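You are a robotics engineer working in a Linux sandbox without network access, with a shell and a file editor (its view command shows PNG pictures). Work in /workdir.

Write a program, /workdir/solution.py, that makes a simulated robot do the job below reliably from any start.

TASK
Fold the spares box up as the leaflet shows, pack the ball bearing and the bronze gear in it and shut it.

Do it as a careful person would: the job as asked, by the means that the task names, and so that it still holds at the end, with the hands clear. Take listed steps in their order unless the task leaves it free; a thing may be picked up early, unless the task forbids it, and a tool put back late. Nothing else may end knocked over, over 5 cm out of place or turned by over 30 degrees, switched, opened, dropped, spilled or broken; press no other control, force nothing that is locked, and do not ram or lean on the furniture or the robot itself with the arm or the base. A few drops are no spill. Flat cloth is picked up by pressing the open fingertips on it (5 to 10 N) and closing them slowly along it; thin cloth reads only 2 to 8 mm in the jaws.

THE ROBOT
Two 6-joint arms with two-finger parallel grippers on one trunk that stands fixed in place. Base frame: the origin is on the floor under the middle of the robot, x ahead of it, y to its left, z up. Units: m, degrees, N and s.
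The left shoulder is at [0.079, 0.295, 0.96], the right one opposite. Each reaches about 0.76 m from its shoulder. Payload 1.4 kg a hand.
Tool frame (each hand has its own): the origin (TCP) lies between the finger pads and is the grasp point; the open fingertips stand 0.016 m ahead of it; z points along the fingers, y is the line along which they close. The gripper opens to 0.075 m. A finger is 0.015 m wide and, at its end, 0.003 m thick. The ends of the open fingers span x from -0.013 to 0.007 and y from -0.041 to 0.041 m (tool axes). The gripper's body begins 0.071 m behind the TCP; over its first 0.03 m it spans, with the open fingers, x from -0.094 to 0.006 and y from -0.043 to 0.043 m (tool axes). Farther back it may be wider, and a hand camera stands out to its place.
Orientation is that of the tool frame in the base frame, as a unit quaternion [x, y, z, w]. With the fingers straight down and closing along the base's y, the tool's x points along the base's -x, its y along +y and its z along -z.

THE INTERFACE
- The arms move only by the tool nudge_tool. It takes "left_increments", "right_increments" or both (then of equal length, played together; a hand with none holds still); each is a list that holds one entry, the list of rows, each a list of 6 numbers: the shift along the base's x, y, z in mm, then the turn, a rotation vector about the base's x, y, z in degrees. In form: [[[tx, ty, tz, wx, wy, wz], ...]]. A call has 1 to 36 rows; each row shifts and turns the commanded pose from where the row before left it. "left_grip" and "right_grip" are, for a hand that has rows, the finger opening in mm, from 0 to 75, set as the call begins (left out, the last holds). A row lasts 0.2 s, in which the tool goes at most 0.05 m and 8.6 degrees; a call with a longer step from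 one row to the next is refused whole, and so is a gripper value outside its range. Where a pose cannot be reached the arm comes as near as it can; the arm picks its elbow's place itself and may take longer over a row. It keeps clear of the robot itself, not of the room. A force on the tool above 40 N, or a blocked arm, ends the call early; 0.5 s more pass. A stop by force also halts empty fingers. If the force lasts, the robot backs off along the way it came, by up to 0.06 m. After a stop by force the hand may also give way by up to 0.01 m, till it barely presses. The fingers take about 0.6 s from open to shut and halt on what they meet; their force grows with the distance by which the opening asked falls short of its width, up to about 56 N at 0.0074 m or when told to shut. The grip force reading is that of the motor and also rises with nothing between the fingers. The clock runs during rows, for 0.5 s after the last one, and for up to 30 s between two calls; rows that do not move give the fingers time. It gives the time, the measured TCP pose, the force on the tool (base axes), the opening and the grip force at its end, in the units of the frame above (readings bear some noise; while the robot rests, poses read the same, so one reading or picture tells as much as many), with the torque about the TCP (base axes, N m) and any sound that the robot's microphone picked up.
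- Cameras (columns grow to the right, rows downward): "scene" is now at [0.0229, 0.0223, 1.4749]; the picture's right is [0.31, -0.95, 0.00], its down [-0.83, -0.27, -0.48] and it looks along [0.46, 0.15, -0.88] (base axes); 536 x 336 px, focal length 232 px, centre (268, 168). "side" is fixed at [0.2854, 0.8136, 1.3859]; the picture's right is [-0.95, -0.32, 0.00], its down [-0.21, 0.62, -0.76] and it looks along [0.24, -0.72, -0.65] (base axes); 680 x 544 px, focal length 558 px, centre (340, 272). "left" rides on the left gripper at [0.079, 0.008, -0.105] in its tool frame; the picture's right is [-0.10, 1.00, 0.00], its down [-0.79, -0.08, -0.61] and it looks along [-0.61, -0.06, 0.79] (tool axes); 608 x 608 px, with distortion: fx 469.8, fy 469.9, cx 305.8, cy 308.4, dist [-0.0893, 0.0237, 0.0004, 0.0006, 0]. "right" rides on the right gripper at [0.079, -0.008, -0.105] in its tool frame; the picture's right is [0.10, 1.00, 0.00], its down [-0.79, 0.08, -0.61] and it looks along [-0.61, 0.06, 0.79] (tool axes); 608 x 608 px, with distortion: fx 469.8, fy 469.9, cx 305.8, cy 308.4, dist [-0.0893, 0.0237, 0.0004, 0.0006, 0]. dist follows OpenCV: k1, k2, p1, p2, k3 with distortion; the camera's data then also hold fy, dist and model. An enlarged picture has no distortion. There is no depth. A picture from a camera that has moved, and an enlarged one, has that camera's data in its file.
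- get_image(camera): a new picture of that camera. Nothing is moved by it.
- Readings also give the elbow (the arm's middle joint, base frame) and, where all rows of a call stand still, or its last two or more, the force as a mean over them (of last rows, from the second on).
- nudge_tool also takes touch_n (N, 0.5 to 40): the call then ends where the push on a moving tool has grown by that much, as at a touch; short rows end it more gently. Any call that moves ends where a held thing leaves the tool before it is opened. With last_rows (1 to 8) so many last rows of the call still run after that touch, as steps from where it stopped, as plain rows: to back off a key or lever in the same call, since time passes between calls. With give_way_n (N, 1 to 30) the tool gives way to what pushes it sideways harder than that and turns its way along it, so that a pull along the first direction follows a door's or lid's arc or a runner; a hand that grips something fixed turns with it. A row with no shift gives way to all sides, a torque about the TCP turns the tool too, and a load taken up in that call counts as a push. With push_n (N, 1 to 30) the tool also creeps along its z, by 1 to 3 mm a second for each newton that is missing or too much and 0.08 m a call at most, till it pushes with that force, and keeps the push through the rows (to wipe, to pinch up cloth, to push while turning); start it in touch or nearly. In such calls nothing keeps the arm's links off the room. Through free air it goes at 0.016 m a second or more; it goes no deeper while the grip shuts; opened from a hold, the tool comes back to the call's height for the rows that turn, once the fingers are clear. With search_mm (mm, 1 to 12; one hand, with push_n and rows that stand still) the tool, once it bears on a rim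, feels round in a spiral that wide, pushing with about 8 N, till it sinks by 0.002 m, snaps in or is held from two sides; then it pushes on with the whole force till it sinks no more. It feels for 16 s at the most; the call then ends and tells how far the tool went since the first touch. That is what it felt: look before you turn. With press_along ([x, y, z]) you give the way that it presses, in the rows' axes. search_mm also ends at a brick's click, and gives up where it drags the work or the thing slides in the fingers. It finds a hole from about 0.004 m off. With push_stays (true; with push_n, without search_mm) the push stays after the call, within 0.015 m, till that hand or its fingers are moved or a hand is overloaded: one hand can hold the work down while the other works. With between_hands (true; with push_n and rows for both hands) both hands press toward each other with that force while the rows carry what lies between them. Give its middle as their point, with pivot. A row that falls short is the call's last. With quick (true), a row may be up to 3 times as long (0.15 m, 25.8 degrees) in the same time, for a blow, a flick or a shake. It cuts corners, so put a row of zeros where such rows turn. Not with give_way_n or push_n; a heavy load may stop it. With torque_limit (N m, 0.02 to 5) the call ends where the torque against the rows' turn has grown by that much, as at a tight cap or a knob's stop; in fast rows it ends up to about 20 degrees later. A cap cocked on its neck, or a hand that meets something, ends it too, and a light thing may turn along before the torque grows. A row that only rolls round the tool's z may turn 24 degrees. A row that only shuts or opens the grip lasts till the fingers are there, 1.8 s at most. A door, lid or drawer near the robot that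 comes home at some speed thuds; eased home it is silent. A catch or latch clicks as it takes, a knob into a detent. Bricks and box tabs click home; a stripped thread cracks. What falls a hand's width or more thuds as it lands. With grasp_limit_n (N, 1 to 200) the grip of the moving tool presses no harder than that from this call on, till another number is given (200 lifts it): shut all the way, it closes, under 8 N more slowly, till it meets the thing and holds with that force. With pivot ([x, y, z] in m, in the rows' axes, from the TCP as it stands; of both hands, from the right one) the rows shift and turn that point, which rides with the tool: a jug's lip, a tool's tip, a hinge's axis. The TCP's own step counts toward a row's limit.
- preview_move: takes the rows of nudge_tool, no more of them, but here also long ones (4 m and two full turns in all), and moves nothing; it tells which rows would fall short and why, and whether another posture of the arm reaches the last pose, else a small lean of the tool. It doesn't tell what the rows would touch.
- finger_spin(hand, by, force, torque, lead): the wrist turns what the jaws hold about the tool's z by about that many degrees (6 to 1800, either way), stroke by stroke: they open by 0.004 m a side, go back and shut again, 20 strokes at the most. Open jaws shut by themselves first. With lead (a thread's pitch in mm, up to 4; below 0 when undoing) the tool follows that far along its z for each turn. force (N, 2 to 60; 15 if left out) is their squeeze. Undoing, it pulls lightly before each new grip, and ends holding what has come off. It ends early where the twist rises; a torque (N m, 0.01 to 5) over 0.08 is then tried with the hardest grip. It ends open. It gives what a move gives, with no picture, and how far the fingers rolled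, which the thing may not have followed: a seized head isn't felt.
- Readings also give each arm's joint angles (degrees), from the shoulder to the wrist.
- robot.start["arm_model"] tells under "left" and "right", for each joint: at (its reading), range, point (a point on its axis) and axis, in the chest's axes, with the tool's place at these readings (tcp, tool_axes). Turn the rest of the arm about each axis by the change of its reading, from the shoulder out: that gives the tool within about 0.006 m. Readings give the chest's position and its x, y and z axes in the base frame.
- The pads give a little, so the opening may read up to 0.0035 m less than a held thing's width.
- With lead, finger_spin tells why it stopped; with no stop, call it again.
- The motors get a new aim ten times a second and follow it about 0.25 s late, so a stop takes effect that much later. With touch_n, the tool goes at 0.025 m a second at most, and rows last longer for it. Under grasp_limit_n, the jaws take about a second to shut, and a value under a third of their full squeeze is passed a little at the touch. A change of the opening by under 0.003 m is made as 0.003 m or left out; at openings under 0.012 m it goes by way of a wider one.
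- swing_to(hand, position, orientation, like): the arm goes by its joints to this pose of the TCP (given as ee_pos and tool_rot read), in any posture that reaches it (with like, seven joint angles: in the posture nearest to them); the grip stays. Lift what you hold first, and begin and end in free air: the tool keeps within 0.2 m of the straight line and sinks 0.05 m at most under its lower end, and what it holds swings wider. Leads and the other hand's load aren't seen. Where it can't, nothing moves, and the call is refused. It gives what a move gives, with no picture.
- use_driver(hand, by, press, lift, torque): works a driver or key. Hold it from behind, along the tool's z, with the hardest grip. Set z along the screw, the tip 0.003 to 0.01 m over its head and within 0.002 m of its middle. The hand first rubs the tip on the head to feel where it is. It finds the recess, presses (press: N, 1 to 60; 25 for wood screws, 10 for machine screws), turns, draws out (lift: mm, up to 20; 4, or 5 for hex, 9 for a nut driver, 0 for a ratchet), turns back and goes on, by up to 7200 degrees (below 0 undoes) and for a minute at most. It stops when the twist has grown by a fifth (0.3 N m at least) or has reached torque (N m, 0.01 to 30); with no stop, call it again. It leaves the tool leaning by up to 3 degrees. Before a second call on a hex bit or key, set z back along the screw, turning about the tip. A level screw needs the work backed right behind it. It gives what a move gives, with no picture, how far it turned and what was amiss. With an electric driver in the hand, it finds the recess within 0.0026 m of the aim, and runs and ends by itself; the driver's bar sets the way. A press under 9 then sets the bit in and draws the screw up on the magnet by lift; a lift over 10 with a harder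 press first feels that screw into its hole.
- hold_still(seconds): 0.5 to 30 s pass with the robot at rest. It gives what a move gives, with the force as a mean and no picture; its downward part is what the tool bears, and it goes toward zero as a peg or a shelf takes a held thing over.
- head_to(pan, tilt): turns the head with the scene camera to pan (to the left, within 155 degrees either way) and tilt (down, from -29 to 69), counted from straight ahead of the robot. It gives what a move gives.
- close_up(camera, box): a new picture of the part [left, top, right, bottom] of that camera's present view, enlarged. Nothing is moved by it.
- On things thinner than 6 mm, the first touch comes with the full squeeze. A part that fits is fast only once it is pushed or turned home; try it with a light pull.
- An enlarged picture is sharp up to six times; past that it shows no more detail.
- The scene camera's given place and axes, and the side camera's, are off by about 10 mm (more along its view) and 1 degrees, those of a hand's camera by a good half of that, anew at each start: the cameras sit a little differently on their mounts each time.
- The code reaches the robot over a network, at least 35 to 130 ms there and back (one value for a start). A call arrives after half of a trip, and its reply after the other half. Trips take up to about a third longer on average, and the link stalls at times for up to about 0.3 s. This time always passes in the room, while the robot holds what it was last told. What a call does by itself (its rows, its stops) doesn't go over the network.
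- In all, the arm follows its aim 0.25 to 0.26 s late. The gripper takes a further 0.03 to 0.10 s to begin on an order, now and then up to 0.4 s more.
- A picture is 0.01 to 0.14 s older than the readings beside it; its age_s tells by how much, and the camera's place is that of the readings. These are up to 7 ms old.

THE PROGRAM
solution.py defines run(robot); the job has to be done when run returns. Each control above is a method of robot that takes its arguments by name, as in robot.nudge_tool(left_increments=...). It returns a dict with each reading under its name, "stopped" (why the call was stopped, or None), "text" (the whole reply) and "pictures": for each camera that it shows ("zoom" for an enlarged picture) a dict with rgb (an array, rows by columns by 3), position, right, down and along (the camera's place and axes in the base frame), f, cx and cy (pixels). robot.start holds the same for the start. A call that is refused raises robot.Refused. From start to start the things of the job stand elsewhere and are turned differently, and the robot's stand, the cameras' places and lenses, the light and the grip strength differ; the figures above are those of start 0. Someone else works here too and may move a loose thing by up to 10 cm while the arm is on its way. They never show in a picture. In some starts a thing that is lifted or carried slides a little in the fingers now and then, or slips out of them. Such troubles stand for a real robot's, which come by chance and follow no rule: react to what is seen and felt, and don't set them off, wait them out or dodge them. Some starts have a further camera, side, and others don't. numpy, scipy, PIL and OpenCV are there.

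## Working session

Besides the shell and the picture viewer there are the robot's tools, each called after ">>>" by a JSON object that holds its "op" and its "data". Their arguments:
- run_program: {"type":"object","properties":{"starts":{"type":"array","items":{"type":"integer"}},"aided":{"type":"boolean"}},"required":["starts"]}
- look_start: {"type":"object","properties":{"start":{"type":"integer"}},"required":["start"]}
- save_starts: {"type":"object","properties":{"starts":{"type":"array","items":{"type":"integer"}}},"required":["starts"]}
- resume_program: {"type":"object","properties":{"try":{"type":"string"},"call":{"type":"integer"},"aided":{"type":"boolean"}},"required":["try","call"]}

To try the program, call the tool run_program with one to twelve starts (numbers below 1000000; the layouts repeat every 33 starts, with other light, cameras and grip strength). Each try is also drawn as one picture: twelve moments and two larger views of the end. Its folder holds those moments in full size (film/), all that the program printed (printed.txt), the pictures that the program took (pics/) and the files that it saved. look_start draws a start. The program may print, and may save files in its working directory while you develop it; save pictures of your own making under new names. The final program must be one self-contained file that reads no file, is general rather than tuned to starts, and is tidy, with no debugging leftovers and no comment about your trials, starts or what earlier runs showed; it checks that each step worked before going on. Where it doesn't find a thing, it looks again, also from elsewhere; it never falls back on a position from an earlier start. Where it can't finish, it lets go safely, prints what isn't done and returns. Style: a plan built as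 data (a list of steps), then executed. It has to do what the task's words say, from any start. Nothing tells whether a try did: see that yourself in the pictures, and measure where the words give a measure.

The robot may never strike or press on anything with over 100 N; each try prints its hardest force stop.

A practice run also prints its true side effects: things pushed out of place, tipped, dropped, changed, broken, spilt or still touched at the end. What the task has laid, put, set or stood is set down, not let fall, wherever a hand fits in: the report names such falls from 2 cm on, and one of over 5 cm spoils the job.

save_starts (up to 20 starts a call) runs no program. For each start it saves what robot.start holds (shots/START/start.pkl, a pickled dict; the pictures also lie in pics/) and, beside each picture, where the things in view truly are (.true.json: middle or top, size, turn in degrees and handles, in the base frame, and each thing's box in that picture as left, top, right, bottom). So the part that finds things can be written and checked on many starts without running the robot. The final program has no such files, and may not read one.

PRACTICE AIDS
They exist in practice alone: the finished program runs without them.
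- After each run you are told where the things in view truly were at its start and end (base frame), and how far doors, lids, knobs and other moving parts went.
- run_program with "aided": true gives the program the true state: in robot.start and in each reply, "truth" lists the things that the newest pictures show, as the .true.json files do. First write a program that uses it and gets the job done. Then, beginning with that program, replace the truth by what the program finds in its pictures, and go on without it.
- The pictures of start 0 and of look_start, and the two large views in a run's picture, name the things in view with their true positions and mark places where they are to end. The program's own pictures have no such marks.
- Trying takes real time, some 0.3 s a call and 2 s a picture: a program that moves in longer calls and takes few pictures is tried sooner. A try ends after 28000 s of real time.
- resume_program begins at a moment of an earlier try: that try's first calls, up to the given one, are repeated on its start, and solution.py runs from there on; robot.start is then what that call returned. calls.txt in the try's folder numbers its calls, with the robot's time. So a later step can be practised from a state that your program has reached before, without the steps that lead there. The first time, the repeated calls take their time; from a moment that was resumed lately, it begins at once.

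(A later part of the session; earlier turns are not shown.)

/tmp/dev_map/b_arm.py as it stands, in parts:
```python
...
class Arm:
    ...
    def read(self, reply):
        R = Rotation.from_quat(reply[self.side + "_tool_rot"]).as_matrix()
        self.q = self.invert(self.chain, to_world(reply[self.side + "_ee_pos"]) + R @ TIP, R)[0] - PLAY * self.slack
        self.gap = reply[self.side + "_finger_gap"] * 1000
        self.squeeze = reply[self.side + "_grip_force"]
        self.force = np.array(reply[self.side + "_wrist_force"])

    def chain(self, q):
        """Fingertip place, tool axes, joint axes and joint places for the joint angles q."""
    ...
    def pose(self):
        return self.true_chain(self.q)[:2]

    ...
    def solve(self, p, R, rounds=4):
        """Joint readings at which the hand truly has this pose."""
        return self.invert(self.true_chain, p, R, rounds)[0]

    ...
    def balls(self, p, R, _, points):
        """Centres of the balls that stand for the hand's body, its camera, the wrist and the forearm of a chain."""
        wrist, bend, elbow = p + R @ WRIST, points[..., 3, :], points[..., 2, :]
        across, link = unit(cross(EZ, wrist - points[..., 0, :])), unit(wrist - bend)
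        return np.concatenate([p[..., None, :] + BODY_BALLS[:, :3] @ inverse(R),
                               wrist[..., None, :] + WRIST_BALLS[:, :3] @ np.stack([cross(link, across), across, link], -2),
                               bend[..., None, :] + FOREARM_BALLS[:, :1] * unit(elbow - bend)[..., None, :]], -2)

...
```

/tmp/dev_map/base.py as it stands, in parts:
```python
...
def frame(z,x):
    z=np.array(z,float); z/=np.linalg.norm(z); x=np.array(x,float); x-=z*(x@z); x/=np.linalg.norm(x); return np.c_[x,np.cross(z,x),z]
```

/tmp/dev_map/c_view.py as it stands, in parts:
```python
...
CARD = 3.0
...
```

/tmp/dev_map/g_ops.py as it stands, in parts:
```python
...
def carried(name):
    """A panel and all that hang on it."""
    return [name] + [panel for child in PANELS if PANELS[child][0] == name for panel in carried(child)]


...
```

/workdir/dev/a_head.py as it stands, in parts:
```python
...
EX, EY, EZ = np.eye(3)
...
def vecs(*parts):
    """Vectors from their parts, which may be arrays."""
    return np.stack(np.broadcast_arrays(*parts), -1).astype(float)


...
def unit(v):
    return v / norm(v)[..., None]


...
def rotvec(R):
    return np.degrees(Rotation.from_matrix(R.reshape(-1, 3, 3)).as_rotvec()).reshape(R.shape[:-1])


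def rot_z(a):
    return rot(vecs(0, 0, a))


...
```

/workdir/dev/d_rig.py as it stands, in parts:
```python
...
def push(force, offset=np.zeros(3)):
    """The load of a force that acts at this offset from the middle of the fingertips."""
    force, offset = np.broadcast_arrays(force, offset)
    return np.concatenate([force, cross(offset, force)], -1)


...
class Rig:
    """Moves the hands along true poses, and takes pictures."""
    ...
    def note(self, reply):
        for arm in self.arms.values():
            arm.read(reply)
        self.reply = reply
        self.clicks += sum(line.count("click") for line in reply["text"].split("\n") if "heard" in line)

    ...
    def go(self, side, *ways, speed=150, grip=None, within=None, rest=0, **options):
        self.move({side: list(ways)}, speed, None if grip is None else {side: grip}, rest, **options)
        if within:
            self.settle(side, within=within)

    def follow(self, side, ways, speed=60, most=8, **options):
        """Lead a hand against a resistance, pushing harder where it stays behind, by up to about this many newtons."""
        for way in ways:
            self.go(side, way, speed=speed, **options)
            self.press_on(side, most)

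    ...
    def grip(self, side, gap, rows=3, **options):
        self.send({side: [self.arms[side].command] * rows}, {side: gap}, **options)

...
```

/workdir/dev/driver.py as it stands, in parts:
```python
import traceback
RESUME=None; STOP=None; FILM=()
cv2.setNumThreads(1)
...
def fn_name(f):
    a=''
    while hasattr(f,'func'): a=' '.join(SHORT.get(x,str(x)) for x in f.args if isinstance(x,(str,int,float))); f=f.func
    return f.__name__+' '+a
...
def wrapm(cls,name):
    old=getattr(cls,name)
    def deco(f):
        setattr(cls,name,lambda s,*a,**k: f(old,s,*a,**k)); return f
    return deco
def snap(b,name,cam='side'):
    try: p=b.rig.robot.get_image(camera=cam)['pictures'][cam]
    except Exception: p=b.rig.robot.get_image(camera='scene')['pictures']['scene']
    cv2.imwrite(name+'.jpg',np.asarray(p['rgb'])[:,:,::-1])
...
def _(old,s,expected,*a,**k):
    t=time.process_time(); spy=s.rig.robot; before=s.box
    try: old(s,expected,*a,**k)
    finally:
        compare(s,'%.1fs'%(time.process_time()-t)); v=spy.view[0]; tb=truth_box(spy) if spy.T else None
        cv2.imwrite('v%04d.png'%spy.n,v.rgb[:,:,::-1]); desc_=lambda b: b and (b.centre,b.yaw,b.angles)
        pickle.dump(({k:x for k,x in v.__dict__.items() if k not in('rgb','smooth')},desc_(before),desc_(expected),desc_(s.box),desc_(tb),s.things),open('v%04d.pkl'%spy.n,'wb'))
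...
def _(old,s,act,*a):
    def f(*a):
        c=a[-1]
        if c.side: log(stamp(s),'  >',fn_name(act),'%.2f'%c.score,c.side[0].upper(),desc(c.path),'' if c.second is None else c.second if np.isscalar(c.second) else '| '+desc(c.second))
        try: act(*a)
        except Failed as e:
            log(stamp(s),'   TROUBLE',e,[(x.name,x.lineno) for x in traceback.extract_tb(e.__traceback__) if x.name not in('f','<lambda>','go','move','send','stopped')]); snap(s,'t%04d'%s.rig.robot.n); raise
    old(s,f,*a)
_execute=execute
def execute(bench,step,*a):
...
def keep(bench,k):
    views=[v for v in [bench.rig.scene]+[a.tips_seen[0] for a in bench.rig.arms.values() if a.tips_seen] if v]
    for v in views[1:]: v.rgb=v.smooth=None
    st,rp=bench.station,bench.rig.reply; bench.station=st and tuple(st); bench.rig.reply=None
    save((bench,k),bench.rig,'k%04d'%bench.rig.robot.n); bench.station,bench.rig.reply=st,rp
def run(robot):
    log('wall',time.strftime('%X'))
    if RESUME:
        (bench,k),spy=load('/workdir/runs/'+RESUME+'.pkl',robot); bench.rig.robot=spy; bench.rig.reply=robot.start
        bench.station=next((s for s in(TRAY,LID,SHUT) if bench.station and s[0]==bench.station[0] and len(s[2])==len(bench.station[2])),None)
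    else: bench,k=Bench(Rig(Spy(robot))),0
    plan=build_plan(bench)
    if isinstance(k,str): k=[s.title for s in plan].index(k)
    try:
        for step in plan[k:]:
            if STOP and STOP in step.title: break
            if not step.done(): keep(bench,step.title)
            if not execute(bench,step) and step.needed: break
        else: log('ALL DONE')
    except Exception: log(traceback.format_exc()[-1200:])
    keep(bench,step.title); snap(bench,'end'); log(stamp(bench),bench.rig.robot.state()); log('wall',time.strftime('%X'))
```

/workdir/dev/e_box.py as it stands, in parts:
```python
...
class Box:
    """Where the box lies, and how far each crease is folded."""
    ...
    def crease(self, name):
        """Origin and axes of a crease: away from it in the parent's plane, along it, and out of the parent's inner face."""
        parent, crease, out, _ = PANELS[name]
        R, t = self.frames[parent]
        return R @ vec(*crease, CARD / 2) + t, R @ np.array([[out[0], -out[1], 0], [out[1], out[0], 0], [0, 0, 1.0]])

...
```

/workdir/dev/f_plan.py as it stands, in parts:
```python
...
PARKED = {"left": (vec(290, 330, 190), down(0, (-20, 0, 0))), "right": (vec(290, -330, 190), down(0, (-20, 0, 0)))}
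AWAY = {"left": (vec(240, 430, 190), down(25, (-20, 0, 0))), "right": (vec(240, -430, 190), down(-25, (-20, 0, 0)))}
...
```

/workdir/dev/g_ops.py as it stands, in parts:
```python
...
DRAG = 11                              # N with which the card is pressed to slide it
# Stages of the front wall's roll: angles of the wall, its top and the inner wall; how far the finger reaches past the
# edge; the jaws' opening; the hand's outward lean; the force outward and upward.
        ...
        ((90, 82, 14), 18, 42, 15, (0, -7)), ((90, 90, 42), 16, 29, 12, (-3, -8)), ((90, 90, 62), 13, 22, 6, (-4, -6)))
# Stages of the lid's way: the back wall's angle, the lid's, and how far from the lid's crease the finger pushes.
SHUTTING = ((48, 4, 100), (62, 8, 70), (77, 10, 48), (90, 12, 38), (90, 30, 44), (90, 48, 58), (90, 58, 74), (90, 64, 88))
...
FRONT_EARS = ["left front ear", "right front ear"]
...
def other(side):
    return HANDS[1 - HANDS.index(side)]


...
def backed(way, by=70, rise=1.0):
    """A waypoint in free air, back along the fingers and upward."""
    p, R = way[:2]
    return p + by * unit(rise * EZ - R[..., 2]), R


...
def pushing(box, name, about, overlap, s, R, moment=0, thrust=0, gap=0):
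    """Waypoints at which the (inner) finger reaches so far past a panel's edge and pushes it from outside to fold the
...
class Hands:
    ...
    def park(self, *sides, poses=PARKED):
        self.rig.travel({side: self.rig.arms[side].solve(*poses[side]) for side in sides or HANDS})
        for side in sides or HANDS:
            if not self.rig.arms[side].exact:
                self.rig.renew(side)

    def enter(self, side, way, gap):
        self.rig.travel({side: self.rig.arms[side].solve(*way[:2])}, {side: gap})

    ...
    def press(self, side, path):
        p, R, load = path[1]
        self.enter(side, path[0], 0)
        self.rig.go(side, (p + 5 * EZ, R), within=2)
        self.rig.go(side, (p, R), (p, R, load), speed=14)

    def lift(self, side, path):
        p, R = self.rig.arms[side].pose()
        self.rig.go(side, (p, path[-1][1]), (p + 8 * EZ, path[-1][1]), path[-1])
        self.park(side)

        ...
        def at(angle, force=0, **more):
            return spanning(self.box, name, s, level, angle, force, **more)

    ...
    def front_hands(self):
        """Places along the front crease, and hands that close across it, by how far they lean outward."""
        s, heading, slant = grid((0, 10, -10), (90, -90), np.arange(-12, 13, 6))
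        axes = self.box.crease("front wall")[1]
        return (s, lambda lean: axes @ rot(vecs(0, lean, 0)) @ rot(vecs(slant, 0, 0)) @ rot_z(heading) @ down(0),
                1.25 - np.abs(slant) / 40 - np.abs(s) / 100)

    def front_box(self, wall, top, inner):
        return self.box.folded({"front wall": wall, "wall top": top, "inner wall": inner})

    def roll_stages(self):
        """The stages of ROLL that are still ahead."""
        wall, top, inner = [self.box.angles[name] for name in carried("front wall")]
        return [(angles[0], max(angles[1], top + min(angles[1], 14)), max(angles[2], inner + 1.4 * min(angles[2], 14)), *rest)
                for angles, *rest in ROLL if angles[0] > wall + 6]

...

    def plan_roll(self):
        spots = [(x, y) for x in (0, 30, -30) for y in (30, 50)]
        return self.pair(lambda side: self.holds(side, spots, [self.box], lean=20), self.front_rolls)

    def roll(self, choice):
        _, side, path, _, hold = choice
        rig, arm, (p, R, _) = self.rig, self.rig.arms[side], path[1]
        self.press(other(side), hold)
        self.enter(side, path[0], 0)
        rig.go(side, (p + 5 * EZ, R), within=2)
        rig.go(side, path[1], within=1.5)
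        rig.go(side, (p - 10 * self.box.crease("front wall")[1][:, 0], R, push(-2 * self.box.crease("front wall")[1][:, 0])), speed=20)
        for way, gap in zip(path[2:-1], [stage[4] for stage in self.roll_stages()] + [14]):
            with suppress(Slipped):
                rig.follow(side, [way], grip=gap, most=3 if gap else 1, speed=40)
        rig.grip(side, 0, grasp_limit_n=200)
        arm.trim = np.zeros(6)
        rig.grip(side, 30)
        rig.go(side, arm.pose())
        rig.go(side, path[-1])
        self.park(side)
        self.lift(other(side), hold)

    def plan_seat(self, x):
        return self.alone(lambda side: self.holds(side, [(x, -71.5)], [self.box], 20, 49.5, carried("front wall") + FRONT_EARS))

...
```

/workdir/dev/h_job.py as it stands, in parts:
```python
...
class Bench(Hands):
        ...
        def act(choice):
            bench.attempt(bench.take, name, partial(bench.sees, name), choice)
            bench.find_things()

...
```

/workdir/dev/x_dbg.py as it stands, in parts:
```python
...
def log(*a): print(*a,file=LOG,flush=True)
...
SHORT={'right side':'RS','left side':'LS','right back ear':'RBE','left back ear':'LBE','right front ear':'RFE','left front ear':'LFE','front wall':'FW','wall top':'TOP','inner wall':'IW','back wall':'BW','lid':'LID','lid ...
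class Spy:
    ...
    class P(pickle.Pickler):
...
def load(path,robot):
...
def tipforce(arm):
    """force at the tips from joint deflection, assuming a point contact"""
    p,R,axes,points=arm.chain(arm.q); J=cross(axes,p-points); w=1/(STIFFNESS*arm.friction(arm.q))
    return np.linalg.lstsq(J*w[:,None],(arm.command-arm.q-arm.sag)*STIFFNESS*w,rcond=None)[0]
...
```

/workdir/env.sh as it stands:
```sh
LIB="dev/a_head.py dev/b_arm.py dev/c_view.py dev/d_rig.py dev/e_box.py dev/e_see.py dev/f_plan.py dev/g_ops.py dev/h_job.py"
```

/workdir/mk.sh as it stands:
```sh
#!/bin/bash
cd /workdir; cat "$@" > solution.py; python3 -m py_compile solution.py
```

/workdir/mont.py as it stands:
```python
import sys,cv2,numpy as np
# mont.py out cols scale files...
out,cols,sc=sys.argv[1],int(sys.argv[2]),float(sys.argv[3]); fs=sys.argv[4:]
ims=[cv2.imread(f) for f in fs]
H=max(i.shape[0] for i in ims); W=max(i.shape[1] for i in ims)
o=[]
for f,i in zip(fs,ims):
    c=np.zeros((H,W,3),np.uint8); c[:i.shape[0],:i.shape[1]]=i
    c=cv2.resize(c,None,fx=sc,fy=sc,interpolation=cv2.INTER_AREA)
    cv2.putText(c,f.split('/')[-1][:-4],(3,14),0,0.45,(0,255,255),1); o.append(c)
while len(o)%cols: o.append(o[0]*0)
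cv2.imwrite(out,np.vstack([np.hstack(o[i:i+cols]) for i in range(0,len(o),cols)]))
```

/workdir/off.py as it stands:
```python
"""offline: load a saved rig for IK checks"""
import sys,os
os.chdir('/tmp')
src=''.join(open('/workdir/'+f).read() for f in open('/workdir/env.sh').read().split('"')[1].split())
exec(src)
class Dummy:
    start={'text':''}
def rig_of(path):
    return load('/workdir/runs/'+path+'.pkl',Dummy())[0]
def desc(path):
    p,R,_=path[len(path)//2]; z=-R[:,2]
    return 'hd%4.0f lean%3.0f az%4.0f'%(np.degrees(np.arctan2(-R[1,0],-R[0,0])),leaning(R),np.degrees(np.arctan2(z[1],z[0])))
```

View /tmp/m.png

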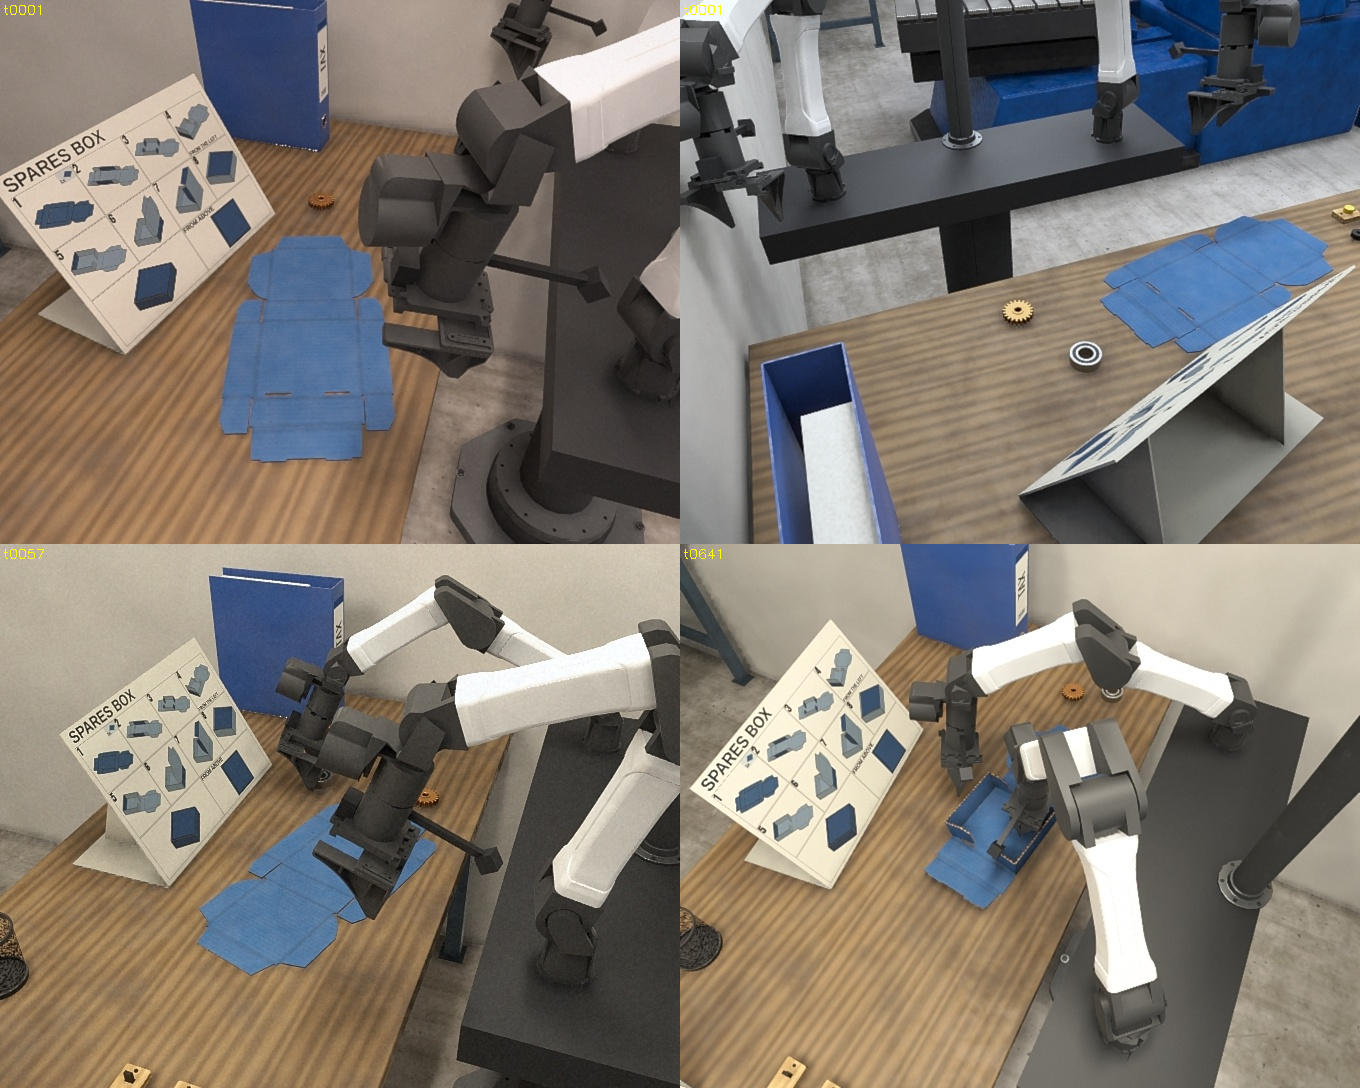

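```bash
cd /workdir; head -12 runs/083_start0/calls.txt | cut -c1-300; ls runs/083_start0/pics | head -20; ls runs/083_start0/film; cat > /tmp/a.py <<'E'
exec(open('/workdir/off.py').read()); import pickle
for n in (0,19,2,6):
    class F: start=pickle.load(open(f'/workdir/shots/{n}/start.pkl','rb'))
    a=Rig(F).arms['right']; print(n,'q0',a.q0.round(),F.start['right_ee_pos'],F.start['left_ee_pos'])
for nm,P in(('away',AWAY),('park',PARKED)):
    q=a.solve(*P['right']); p,R,ax,pts=a.chain(q); print(nm,q.round(),pts.round())
    print(a.balls(p,R,ax,pts)[-8:].round())
E
python3 /tmp/a.py; python3 mont.py /tmp/m.png 2 1.3 runs/083_start0/pics/*004_scene.png $(ls runs/083_start0/pics/*scene.png | head -3) $(ls runs/083_start19/pics/*scene.png | head -2)
```

```text
1 2.7 s nudge_tool
2 2.8 s get_image
3 4.2 s nudge_tool
4 5.6 s nudge_tool
5 8.0 s nudge_tool
6 8.8 s swing_to
7 10.2 s nudge_tool
8 11.5 s nudge_tool
9 14.1 s nudge_tool
10 14.9 s swing_to
11 17.7 s nudge_tool
12 19.2 s head_to
000_left.json
000_left.png
000_right.json
000_right.png
000_scene.json
000_scene.png
000_side.json
000_side.png
002_side.json
002_side.png
016_scene.json
016_scene.png
017_zoom.json
017_zoom.png
019_zoom.json
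019_zoom.png
025_left.json
025_left.png
034_left.json
034_left.png
00_0s.png
01_12s.png
02_25s.png
03_36s.png
04_56s.png
05_77s.png
06_78s.png
07_92s.png
08_102s.png
09_116s.png
10_129s.png
11_130s.png
0 q0 [-22.   7. 105.  69.  90. -21.] [0.2911, -0.4105, 0.9474] [0.3657, 0.2176, 0.9503]
19 q0 [-18.   7.  95.  79.  90. -17.] [0.3011, -0.3923, 0.9881] [0.325, 0.2914, 1.0259]
2 q0 [-37.   6. 105.  70.  91. -36.] [0.2484, -0.4779, 0.9484] [0.2756, 0.4459, 1.0076]
6 q0 [18. 16. 93. 71. 89. 17.] [0.3429, -0.1933, 0.9504] [0.3174, 0.1063, 0.9507]
away [-43. -15. 126.  55.  77. -17.] [[  60. -300.  179.]
 [  75. -313.  220.]
 [  23. -265.  474.]
 [ 206. -437.  446.]
 [ 248. -476.  384.]
 [ 232. -450.  341.]]
[[ 213. -443.  380.]
 [ 238. -466.  381.]
 [ 272. -498.  390.]
 [ 264. -490.  414.]
 [ 211. -441.  438.]
 [ 166. -399.  452.]
 [  99. -336.  463.]
 [  43. -284.  471.]]
park [ -8. -17. 127.  50.  87.  -8.] [[  60. -300.  179.]
 [  80. -303.  220.]
 [   2. -291.  472.]
 [ 250. -327.  445.]
 [ 311. -335.  388.]
 [ 286. -330.  342.]]
[[ 264. -329.  380.]
 [ 298. -334.  383.]
 [ 344. -340.  396.]
 [ 330. -338.  419.]
 [ 257. -328.  437.]
 [ 196. -319.  451.]
 [ 104. -306.  461.]
 [  28. -295.  469.]][ WARN:0@0.008] global loadsave.cpp:275 findDecoder imread_('runs/083_start0/pics/*004_scene.png'): can't open/read file: check file path/integrity
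Traceback (most recent call last):
  File "/workdir/mont.py", line 5, in <module>
    H=max(i.shape[0] for i in ims); W=max(i.shape[1] for i in ims)
  File "/workdir/mont.py", line 5, in <genexpr>
    H=max(i.shape[0] for i in ims); W=max(i.shape[1] for i in ims)
          ^^^^^^^
AttributeError: 'NoneType' object has no attribute 'shape'
```

View /workdir/runs/083_start0/film.png

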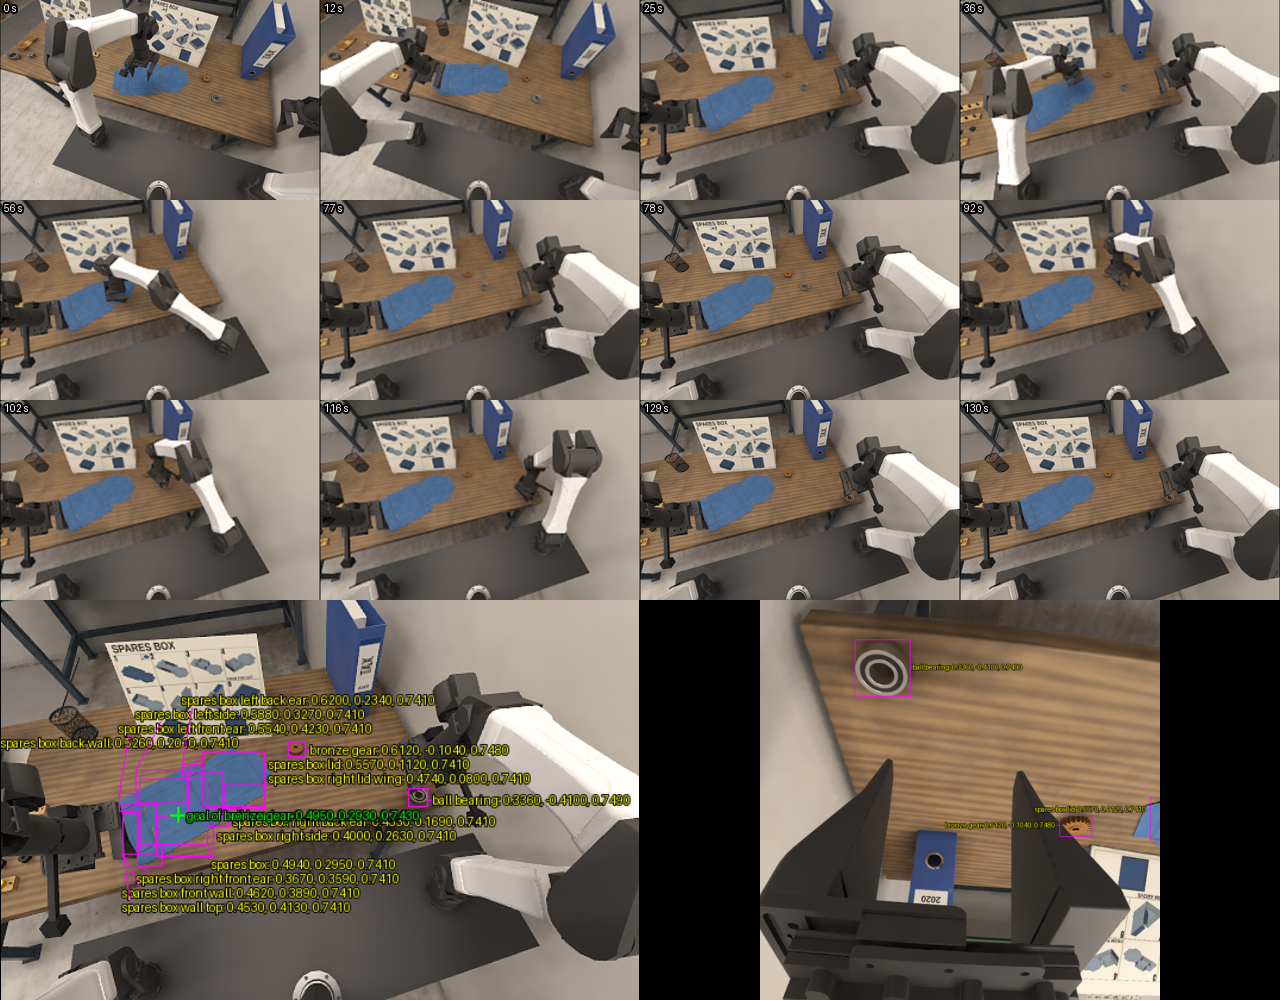

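```bash
cd /workdir; sed -n 1723p runs/083_start6/solution.py; python3 mont.py /tmp/m.png 3 0.85 runs/083_start19/v0225.png runs/083_start2/v0{457,664,704,738,862}.png
```

```text
        rig.go(side, (p, R), within=1.5)
```

View /tmp/m.png

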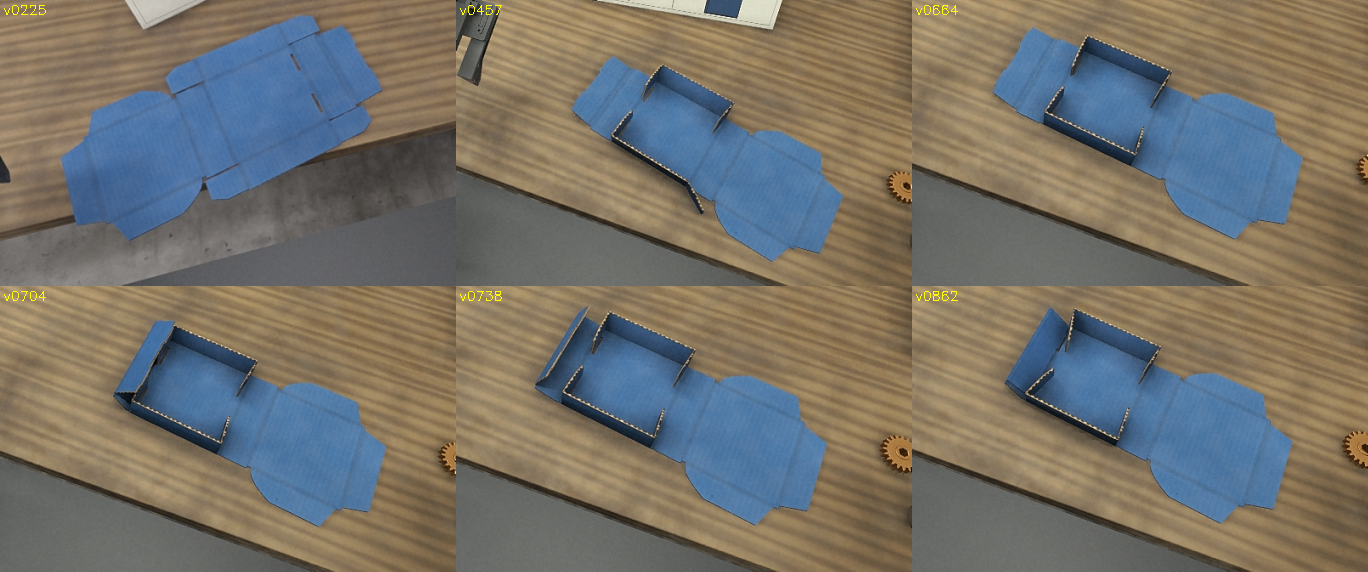

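```bash
cd /workdir; python3 - <<'E'
s=open('dev/driver.py').read()
s=s.replace("RESUME=None; STOP=None; FILM=()","""RESUME=None; STOP=None; FILM=(); PATCH=None; QUIT=None; LIMIT=2600
class Quit(BaseException): pass
filming=None""")
s=s.replace("""        try: act(*a)
""","""        global filming
        if s.rig.robot.clock>LIMIT: raise Quit()
        if any(fn_name(act).startswith(x) for x in FILM): keep(s,None); filming=s,c.side
        try: act(*a)
""")
s=s.replace("""snap(s,'t%04d'%s.rig.robot.n); raise
""","""snap(s,'t%04d'%s.rig.robot.n); raise
        finally: filming=None
""")
s=s.replace("_execute=execute","""def frame(tag,sides):
    b,side=filming; rig=b.rig; spy=rig.robot; Rb=rot_z(b.box.yaw); o=[]; cam=FILM_CAM or side
    pic=spy.get_image(camera=cam)['pictures'][cam]; name='f%04d'%spy.n; cv2.imwrite(name+'.jpg',np.asarray(pic['rgb'])[:,:,::-1])
    for h in sides:
        a=rig.arms[h]; p,R=a.pose(); e=p-a.goal[0] if a.goal else p*0
        o.append('%s p%s e%s r%s F%s g%.1f s%.0f'%(h[0].upper(),(p-b.box.centre)@Rb,e@Rb,(rotvec(R@a.goal[1].T)@Rb).round() if a.goal else '',(tipforce(a)@Rb).round(),a.gap,a.squeeze))
    log('    ',name,tag,*o,' '.join('%s %.0f'%(v,spy.T['spares box '+k]['now']) for k,v in SHORT.items() if v in WATCH and 'spares box '+k in spy.fresh))
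FILM_CAM=None; WATCH=('FW','TOP','IW','RFE','LFE','RS','LS')
for nm in('follow','grip'):
    @wrapm(Rig,nm)
    def _(old,s,side,*a,nm=nm,**k):
        try: old(s,side,*a,**k)
        finally:
            if filming: frame(nm[0],[side])
@wrapm(Rig,'settle')
def _(old,s,side,*a,**k):
    try: old(s,side,*a,**k)
    except Failed:
        a=s.arms[side]; log('   settle miss',a.pose()[0]-a.goal[0],'at',a.goal[0],'force',a.force,'tip',tipforce(a)); raise
    if filming and filming[1]==side: frame('s',[side])
_execute=execute""")
s=s.replace("""    else: bench,k=""","""        if PATCH:
            call,k=PATCH; spy.n=call; d=pickle.load(open('/workdir/runs/%s/v%04d.pkl'%(RESUME.split('/')[0],call),'rb')); bench.box=Box(*d[3]); bench.things=d[5]
            bench.rig.note(robot.start)
            for a in bench.rig.arms.values(): a.exact=False
            bench.park()
    else: bench,k=""")
s=s.replace("    except Exception: log(","    except Quit: log('QUIT')\n    except Exception: log(")
s=s.replace("""    try: old(s,expected,*a,**k)
    finally:""","""    try: old(s,expected,*a,**k)
    finally:
        if QUIT and QUIT(s): s.quit=True""").replace("if s.rig.robot.clock>LIMIT:","if s.rig.robot.clock>LIMIT or getattr(s,'quit',0):")
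open('dev/driver.py','w').write(s)
E
cat > dev/cfg.py <<'E'
RESUME='083_start2/k0570'; PATCH=(664,'roll the front wall over the ears'); FILM=('roll',); QUIT=lambda b: True
E
. ./env.sh; ./mk.sh $LIB dev/x_dbg.py dev/driver.py dev/cfg.py; sed -n 660,668p runs/083_start2/calls.txt
```

```text
660 1626.3 s nudge_tool
661 1630.7 s nudge_tool
662 1633.7 s nudge_tool
663 1637.4 s nudge_tool
664 1637.5 s close_up
665 1644.1 s nudge_tool
666 1645.9 s nudge_tool
667 1647.0 s nudge_tool
668 1648.2 s nudge_tool
```

>>> {"op": "resume_program", "data": {"try": "083_start2", "call": 664, "aided": true}}

```text
start 2: the program ran to its end; ended at 1704 s after 53 calls; force stops 0; side effects: none; picture: runs/084_start2/film.png
truly, at the start (base frame, m): spares box middle [0.451, 0.113, 0.741], turned 157.0 degrees; ball bearing middle [0.448, -0.307, 0.749], turned -127.0 degrees; spares box inside top [0.451, 0.111, 0.743], turned 157.0 degrees; bronze gear middle [0.318, -0.186, 0.748], turned -140.0 degrees; priming bung middle [0.28, 0.605, 0.756], turned -90.0 degrees; black thumb nut middle [0.345, 0.573, 0.747], turned -90.0 degrees; pump vane middle [0.415, 0.568, 0.758], turned 0.0 degrees; black thumb nut middle [0.345, 0.635, 0.747], turned -90.0 degrees; pump vane middle [0.415, 0.61, 0.758], turned 0.0 degrees; spares box right front ear middle [0.399, 0.245, 0.741], turned to 0.0 degrees (shut 90.0, open 0.0); pump vane middle [0.49, 0.568, 0.758], turned 0.0 degrees; pump vane middle [0.415, 0.652, 0.758], turned 0.0 degrees; spares box lid flap middle [0.343, -0.148, 0.742], turned to -0.4 degrees (shut 90.0, open 0.0); pump vane middle [0.49, 0.652, 0.758], turned 0.0 degrees; spares box inner wall middle [0.509, 0.252, 0.741], turned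 to 0.0 degrees (shut 90.0, open 0.0); spares box right side middle [0.36, 0.151, 0.741], turned to -0.0 degrees (shut 90.0, open 0.0)
truly, at the end (base frame, m): spares box middle [0.394, 0.018, 0.741], turned 172.0 degrees; ball bearing middle [0.334, -0.431, 0.749], turned -127.0 degrees; spares box inside top [0.394, 0.017, 0.743], turned 172.0 degrees; bronze gear middle [0.419, -0.392, 0.748], turned -141.0 degrees; spares box lid flap middle [0.355, -0.262, 0.742], turned to 0.0 degrees (shut 90.0, open 0.0); spares box right lid wing middle [0.279, -0.164, 0.742], turned to 0.0 degrees (shut 90.0, open 0.0); spares box lid middle [0.367, -0.173, 0.742], turned to -0.2 degrees (shut 90.0, open 0.0); spares box wall top middle [0.408, 0.121, 0.78], turned to 53.3 degrees (shut 90.0, open 0.0); spares box inner wall middle [0.406, 0.103, 0.798], turned to 34.8 degrees (shut 90.0, open 0.0); spares box right front ear middle [0.357, 0.097, 0.763], turned to 89.7 degrees (shut 90.0, open 0.0); spares box left lid wing middle [0.455, -0.188, 0.742], turned to 0.2 degrees (shut 90.0, open 0.0); spares box front wall middle [0.406, 0.108, 0.759], turned to 51.7 degrees (shut 90.0, open 0.0); black thumb nut middle [0.345, 0.573, 0.747], turned -90.0 degrees; priming bung middle [0.28, 0.605, 0.756], turned -90.0 degrees; spares box back wall middle [0.38, -0.08, 0.742], turned to 0.1 degrees (shut 90.0, open 0.0); spares box right back ear middle [0.334, -0.045, 0.763], turned to 95.8 degrees (shut 90.0, open 0.0)
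truly, parts that move: spares box right front ear turns from 90 (shut) to 0 (open) degrees: 0 at the start, -56.8 to 158.5 on the way, 89.7 at the end; spares box lid flap turns from 90 (shut) to 0 (open) degrees: -0.4 at the start, -0.4 to -0 on the way, 0 at the end; spares box inner wall turns from 90 (shut) to 0 (open) degrees: 0 at the start, -0.4 to 67.1 on the way, 34.8 at the end; spares box right side turns from 90 (shut) to 0 (open) degrees: -0 at the start, -0 to 154 on the way, 91.6 at the end; spares box wall top turns from 90 (shut) to 0 (open) degrees: 0 at the start, -0.6 to 96.9 on the way, 53.3 at the end; spares box front wall turns from 90 (shut) to 0 (open) degrees: 0 at the start, -0.9 to 90.8 on the way, 51.7 at the end; spares box right back ear turns from 90 (shut) to 0 (open) degrees: 0 at the start, -56.8 to 160.4 on the way, 95.8 at the end; spares box lid turns from 90 (shut) to 0 (open) degrees: 0.1 at the start, -0.3 to 0.1 on the way, -0.2 at the end
```

```bash
cd /workdir; ./L
```

```text
/workdir/runs/084_start2
wall 13:47:53
 667 1641 w1576 == roll the front wall over the ears
 667 1641 w1576   > roll  0.75 L hd  -6 lean 16 az 104 | hd -30 lean 12 az-120
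     f0674 s L p[ -12.8 -179.7    9.3] e[-0.6 -0.4  0.6] r[-0. -0.  0.] F[-1.  3. -7.] g0.0 s40 RS 92 LS 87 RFE 95 LFE 93 FW 0 TOP 0 IW 19
     f0676 s L p[ -11.8 -179.5    4. ] e[ 0.5 -0.2  0.4] r[-0. -0.  0.] F[-1.  3. -6.] g0.0 s40 RS 92 LS 87 RFE 95 LFE 93 FW 0 TOP 0 IW 19
     f0679 f L p[ -12.9 -156.3   34.2] e[-0.8  5.   2.4] r[ 1. -0.  0.] F[0. 2. 2.] g0.0 s40 RS 92 LS 87 RFE 95 LFE 93 FW 10 TOP 6 IW 30
     f0681 f L p[ -12.8 -147.1   45.9] e[-1.1  3.2 -0.3] r[ 1.  0. -0.] F[0. 1. 1.] g0.0 s40 RS 92 LS 87 RFE 95 LFE 93 FW 16 TOP 9 IW 35
     f0683 f L p[ -12.4 -132.9   60. ] e[-1.1 -1.2 -0.2] r[ 0.  1. -0.] F[1. 1. 2.] g0.0 s40 RS 92 LS 87 RFE 95 LFE 93 FW 27 TOP 10 IW 38
     f0685 f L p[ -12.7 -121.6   70.3] e[-1.4 -4.4  2.5] r[-1.  0.  0.] F[0. 2. 1.] g19.8 s0 RS 92 LS 87 RFE 95 LFE 92 FW 42 TOP 12 IW 42
     f0687 f L p[ -11.5 -106.4   72.9] e[ 1.  -2.   2.3] r[-1. -0.  0.] F[-0.  3. -5.] g41.6 s0 RS 92 LS 87 RFE 95 LFE 92 FW 66 TOP 10 IW 37
     f0689 f L p[-12.5 -79.1  67.6] e[ 0.9  2.7 -1.1] r[ 0.  0. -1.] F[-1.  3. -5.] g41.6 s0 RS 92 LS 87 RFE 95 LFE 93 FW 91 TOP 10 IW 35
     f0691 f L p[-12.2 -74.6  62.9] e[ 1.4  1.1 -1.8] r[ 0. -0.  0.] F[-1.  4. -7.] g41.6 s0 RS 92 LS 87 RFE 95 LFE 93 FW 91 TOP 14 IW 43
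     f0693 f L p[-11.8 -70.8  55.3] e[ 2.1 -1.4 -1.3] r[ 0. -0.  0.] F[ -1.   4. -12.] g41.7 s0 RS 92 LS 87 RFE 95 LFE 94 FW 91 TOP 26 IW 49
     f0695 f L p[-11.6 -69.1  41.1] e[ 2.2 -2.3 -6.8] r[-0. -1.  1.] F[ -0.   2. -12.] g41.9 s1 RS 92 LS 87 RFE 95 LFE 94 FW 91 TOP 54 IW 52
     f0697 f L p[-11.4 -69.5  35.4] e[ 2.2 -3.6 -3.9] r[-1. -1.  0.] F[ -0.   2. -13.] g41.9 s1 RS 92 LS 87 RFE 95 LFE 94 FW 91 TOP 66 IW 52
     f0699 f L p[-11.3 -61.3  25.3] e[ 1.2  1.8 -2. ] r[-0. -0. -1.] F[-1.  3. -9.] g29.3 s2 RS 92 LS 89 RFE 95 LFE 93 FW 91 TOP 83 IW 54
   ## STOPPED stopped in row 4 (left hand): the held thing left the tool; the commanded pose is now the measured one
     f0702 f L p[-12.4 -66.4  23.7] e[0. 0. 0.] r F[ 0. -0. -1.] g21.5 s3 RS 92 LS 90 RFE 91 LFE 90 FW 89 TOP 97 IW 57
     f0704 f L p[-12.  -66.7  23.4] e[-2.   6.5  8.9] r[ 3. -0.  0.] F[-1.  2. -5.] g17.8 s31 RS 92 LS 90 RFE 90 LFE 90 FW 89 TOP 95 IW 65
     f0706 g L p[-12.1 -66.6  23.2] e[-2.1  6.6  8.7] r[ 3. -0.  0.] F[-1.  2. -6.] g17.4 s52 RS 92 LS 90 RFE 90 LFE 90 FW 89 TOP 93 IW 67
     f0708 g L p[-12.4 -61.5  22.6] e[-2.4 11.7  8.1] r[ 2.  1. -0.] F[-0.  1. -3.] g28.3 s2 RS 92 LS 89 RFE 90 LFE 90 FW 90 TOP 90 IW 54
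 716 1701 w1665    box (410 22 172) d(16.1 4.0 -0.1) RS 89/92? LS 89/87? RBE 98/96 LBE 99/97? RFE 90/90 LFE 88/89? FW 51/52 TOP 51/53 IW 41/35 ag 0.63 2.4s
 716 1701 w1666   > roll  1.02 L hd -10 lean 16 az  60 | hd 106 lean 24 az -90
QUIT
 717 1701 w1668 box [394, 18, 1] 172.0 RS 92? LS 87? RBE 96 LBE 97? RFE 90 LFE 89? FW 52 TOP 53 IW 35
wall 13:49:28
```

```bash
cd /workdir; python3 - <<'E'
import cv2,numpy as np
ims=[]
for n in (689,693,697,699,702,704,706,708):
    im=cv2.imread(f'runs/084_start2/f{n:04d}.jpg')[130:430,150:470]; im=cv2.resize(im,None,fx=1.15,fy=1.15); im=cv2.convertScaleAbs(im,alpha=1.5,beta=10); cv2.putText(im,str(n),(5,20),0,0.7,(0,255,255),2); ims.append(im)
cv2.imwrite('/tmp/m.png',np.vstack([np.hstack(ims[:4]),np.hstack(ims[4:])]))
E
```

```text
(no output)
```

View /tmp/m.png

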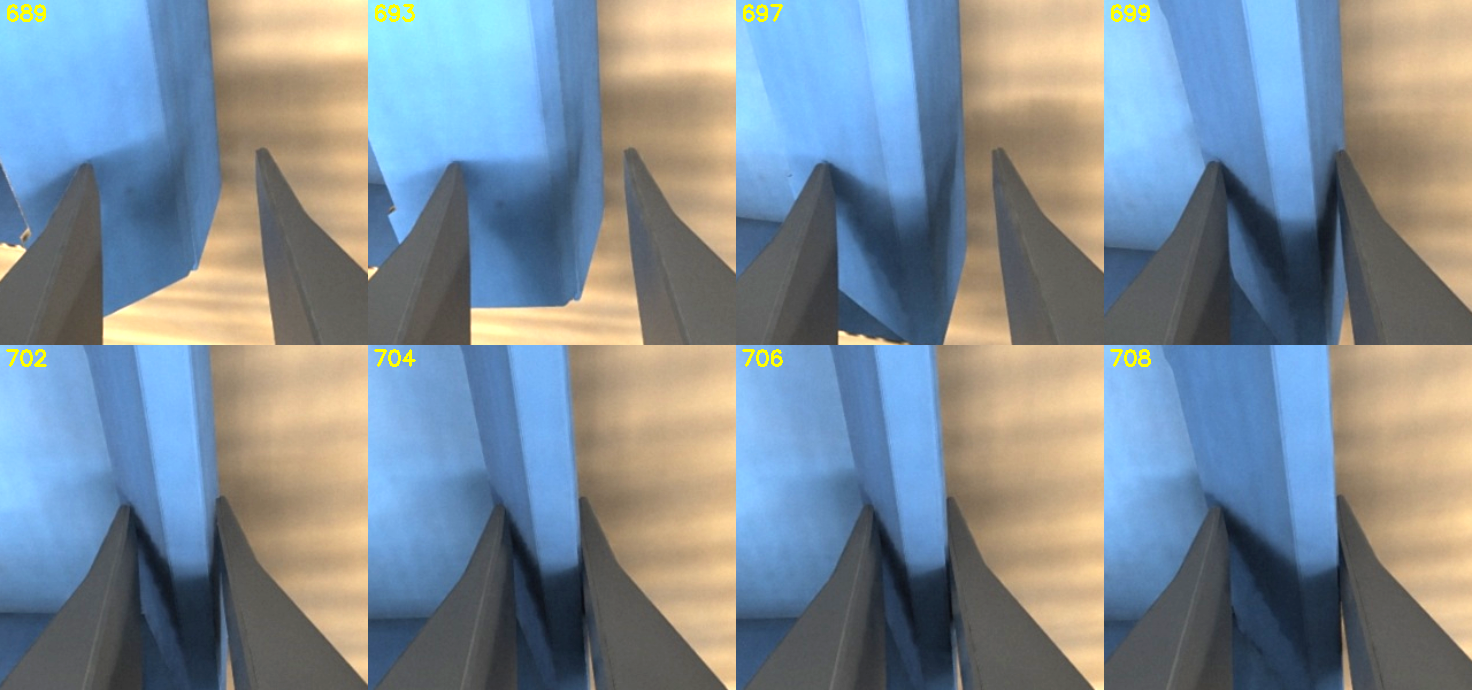

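```bash
cd /workdir
python3 - <<'E'
s=open('dev/g_ops.py').read()
a=s.index("# Stages of the front wall's roll"); b=s.index("# Stages of the lid's way")
s=s[:a]+'''# Stages of raising the front wall: angles of the wall, its top and the inner wall; how far the finger reaches past the
# edge; the jaws' opening; the hand's outward lean; the force inward and downward.
RAISING = (((9, 10, 9), 9, 0, 22, (2.6, -1)), ((21, 11, 10), 12, 0, 20, (2.8, -0.5)), ((36, 12, 11), 15, 0, 17, (2.3, 0)),
           ((54, 12, 11), 17, 20, 15, (2.2, 0)), ((74, 10, 10), 18, 42, 15, (1.8, 0)), ((90, 12, 11), 18, 42, 15, (2.5, 1)))
# Stages of turning the inner wall down: the jaws' middle, inward from the crease and up; their opening, lean and force.
# They close while they are still high, which keeps the wall's top raised, so that the tabs pass over the base.
TURNING = ((6, 54, 42, 15, (3.5, 3)), (8, 45, 42, 15, (2, 4.5)), (11, 39, 38, 15, (2, 5)), (12, 35, 30, 12, (2, 4)),
           (9, 33, 23, 6, (2, 2)), (6, 32, 17, 0, (2, 1)), (3.3, 32, 11, 0, (2, 1)))
'''+s[b:]
a=s.index("    def roll_stages(self):"); b=s.index("    def plan_roll(self):")
s=s[:a]+'''    def raising_stages(self):
        """The stages of RAISING that are still ahead."""
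        wall, top, inner = [self.box.angles[name] for name in carried("front wall")]
        return [(angles[0], top + angles[1], inner + 1.4 * angles[2], *rest) for angles, *rest in RAISING if angles[0] > wall + 6]

    def roll_gaps(self):
        return [stage[4] for stage in self.raising_stages()] + [stage[2] for stage in TURNING]

    def front_rolls(self, side):
        """Ways to push the front wall up, turn the inner wall over the ears and shut the jaws on both."""
        s, hand, merit = self.front_hands()
        origin, axes = self.box.crease("front wall")
        boxes, gaps, lean = [self.box], self.roll_gaps(), self.raising_stages()[0][5]
        overlap = min(14, self.box.at("inner wall", 0, -170, 0)[2] - 2)
        first = pushing(self.box, "inner wall", "front wall", overlap, s, hand(lean), gap=gaps[0])[0][0]
        ways = [(first + 7 * unit(axes[:, 0] + (gaps[0] > 0) * EZ), hand(lean))]
        for *angles, overlap, gap, lean, (inward, downward) in self.raising_stages():
            boxes.append(self.front_box(*angles))
            way = pushing(boxes[-1], "inner wall", "front wall", overlap, s, hand(lean), gap=gap)[0]
            ways.append((*way[:2], push(-inward * axes[:, 0] - downward * EZ)))
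        for far, high, _, lean, (inward, downward) in TURNING:
            boxes.append(self.front_box(90, 65, np.interp(high, (32, 54), (110, 15))))
            ways.append((origin + vecs(-far, s, high - CARD / 2) @ axes.T, hand(lean), push(-inward * axes[:, 0] - downward * EZ)))
        return self.ways(side, [backed(ways[0])] + ways + [backed(ways[-1])], gaps[:1] * 2 + gaps + [34], boxes[:1] + boxes + boxes[-1:],
                         carried("front wall") + FRONT_EARS, merit=merit)

'''+s[b:]
a=s.index("    def roll(self, choice):"); b=s.index("    def plan_seat(self")
s=s[:a]+'''    def roll(self, choice):
        _, side, path, _, hold = choice
        rig, arm, (p, R, _), gaps = self.rig, self.rig.arms[side], path[1], self.roll_gaps()
        inward = -self.box.crease("front wall")[1][:, 0]
        self.press(other(side), hold)
        self.enter(side, path[0], gaps[0])
        rig.go(side, (p + 5 * EZ, R), within=2)
        rig.go(side, path[1], within=1.5)
        rig.go(side, (p + 10 * inward, R, push(2 * inward)), speed=20)
        for way, gap in zip(path[2:-1], gaps):
            with suppress(Slipped):
                rig.follow(side, [way], grip=gap, most=3 if gap else 1, speed=40)
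        rig.grip(side, 0, grasp_limit_n=200)
        arm.trim = np.zeros(6)
        rig.grip(side, 30)
        rig.go(side, arm.pose())
        rig.go(side, path[-1])
        self.park(side)
        self.lift(other(side), hold)

'''+s[b:]
open('dev/g_ops.py','w').write(s)
E
. ./env.sh; ./mk.sh $LIB dev/x_dbg.py dev/driver.py dev/cfg.py
```

```text
(no output)
```

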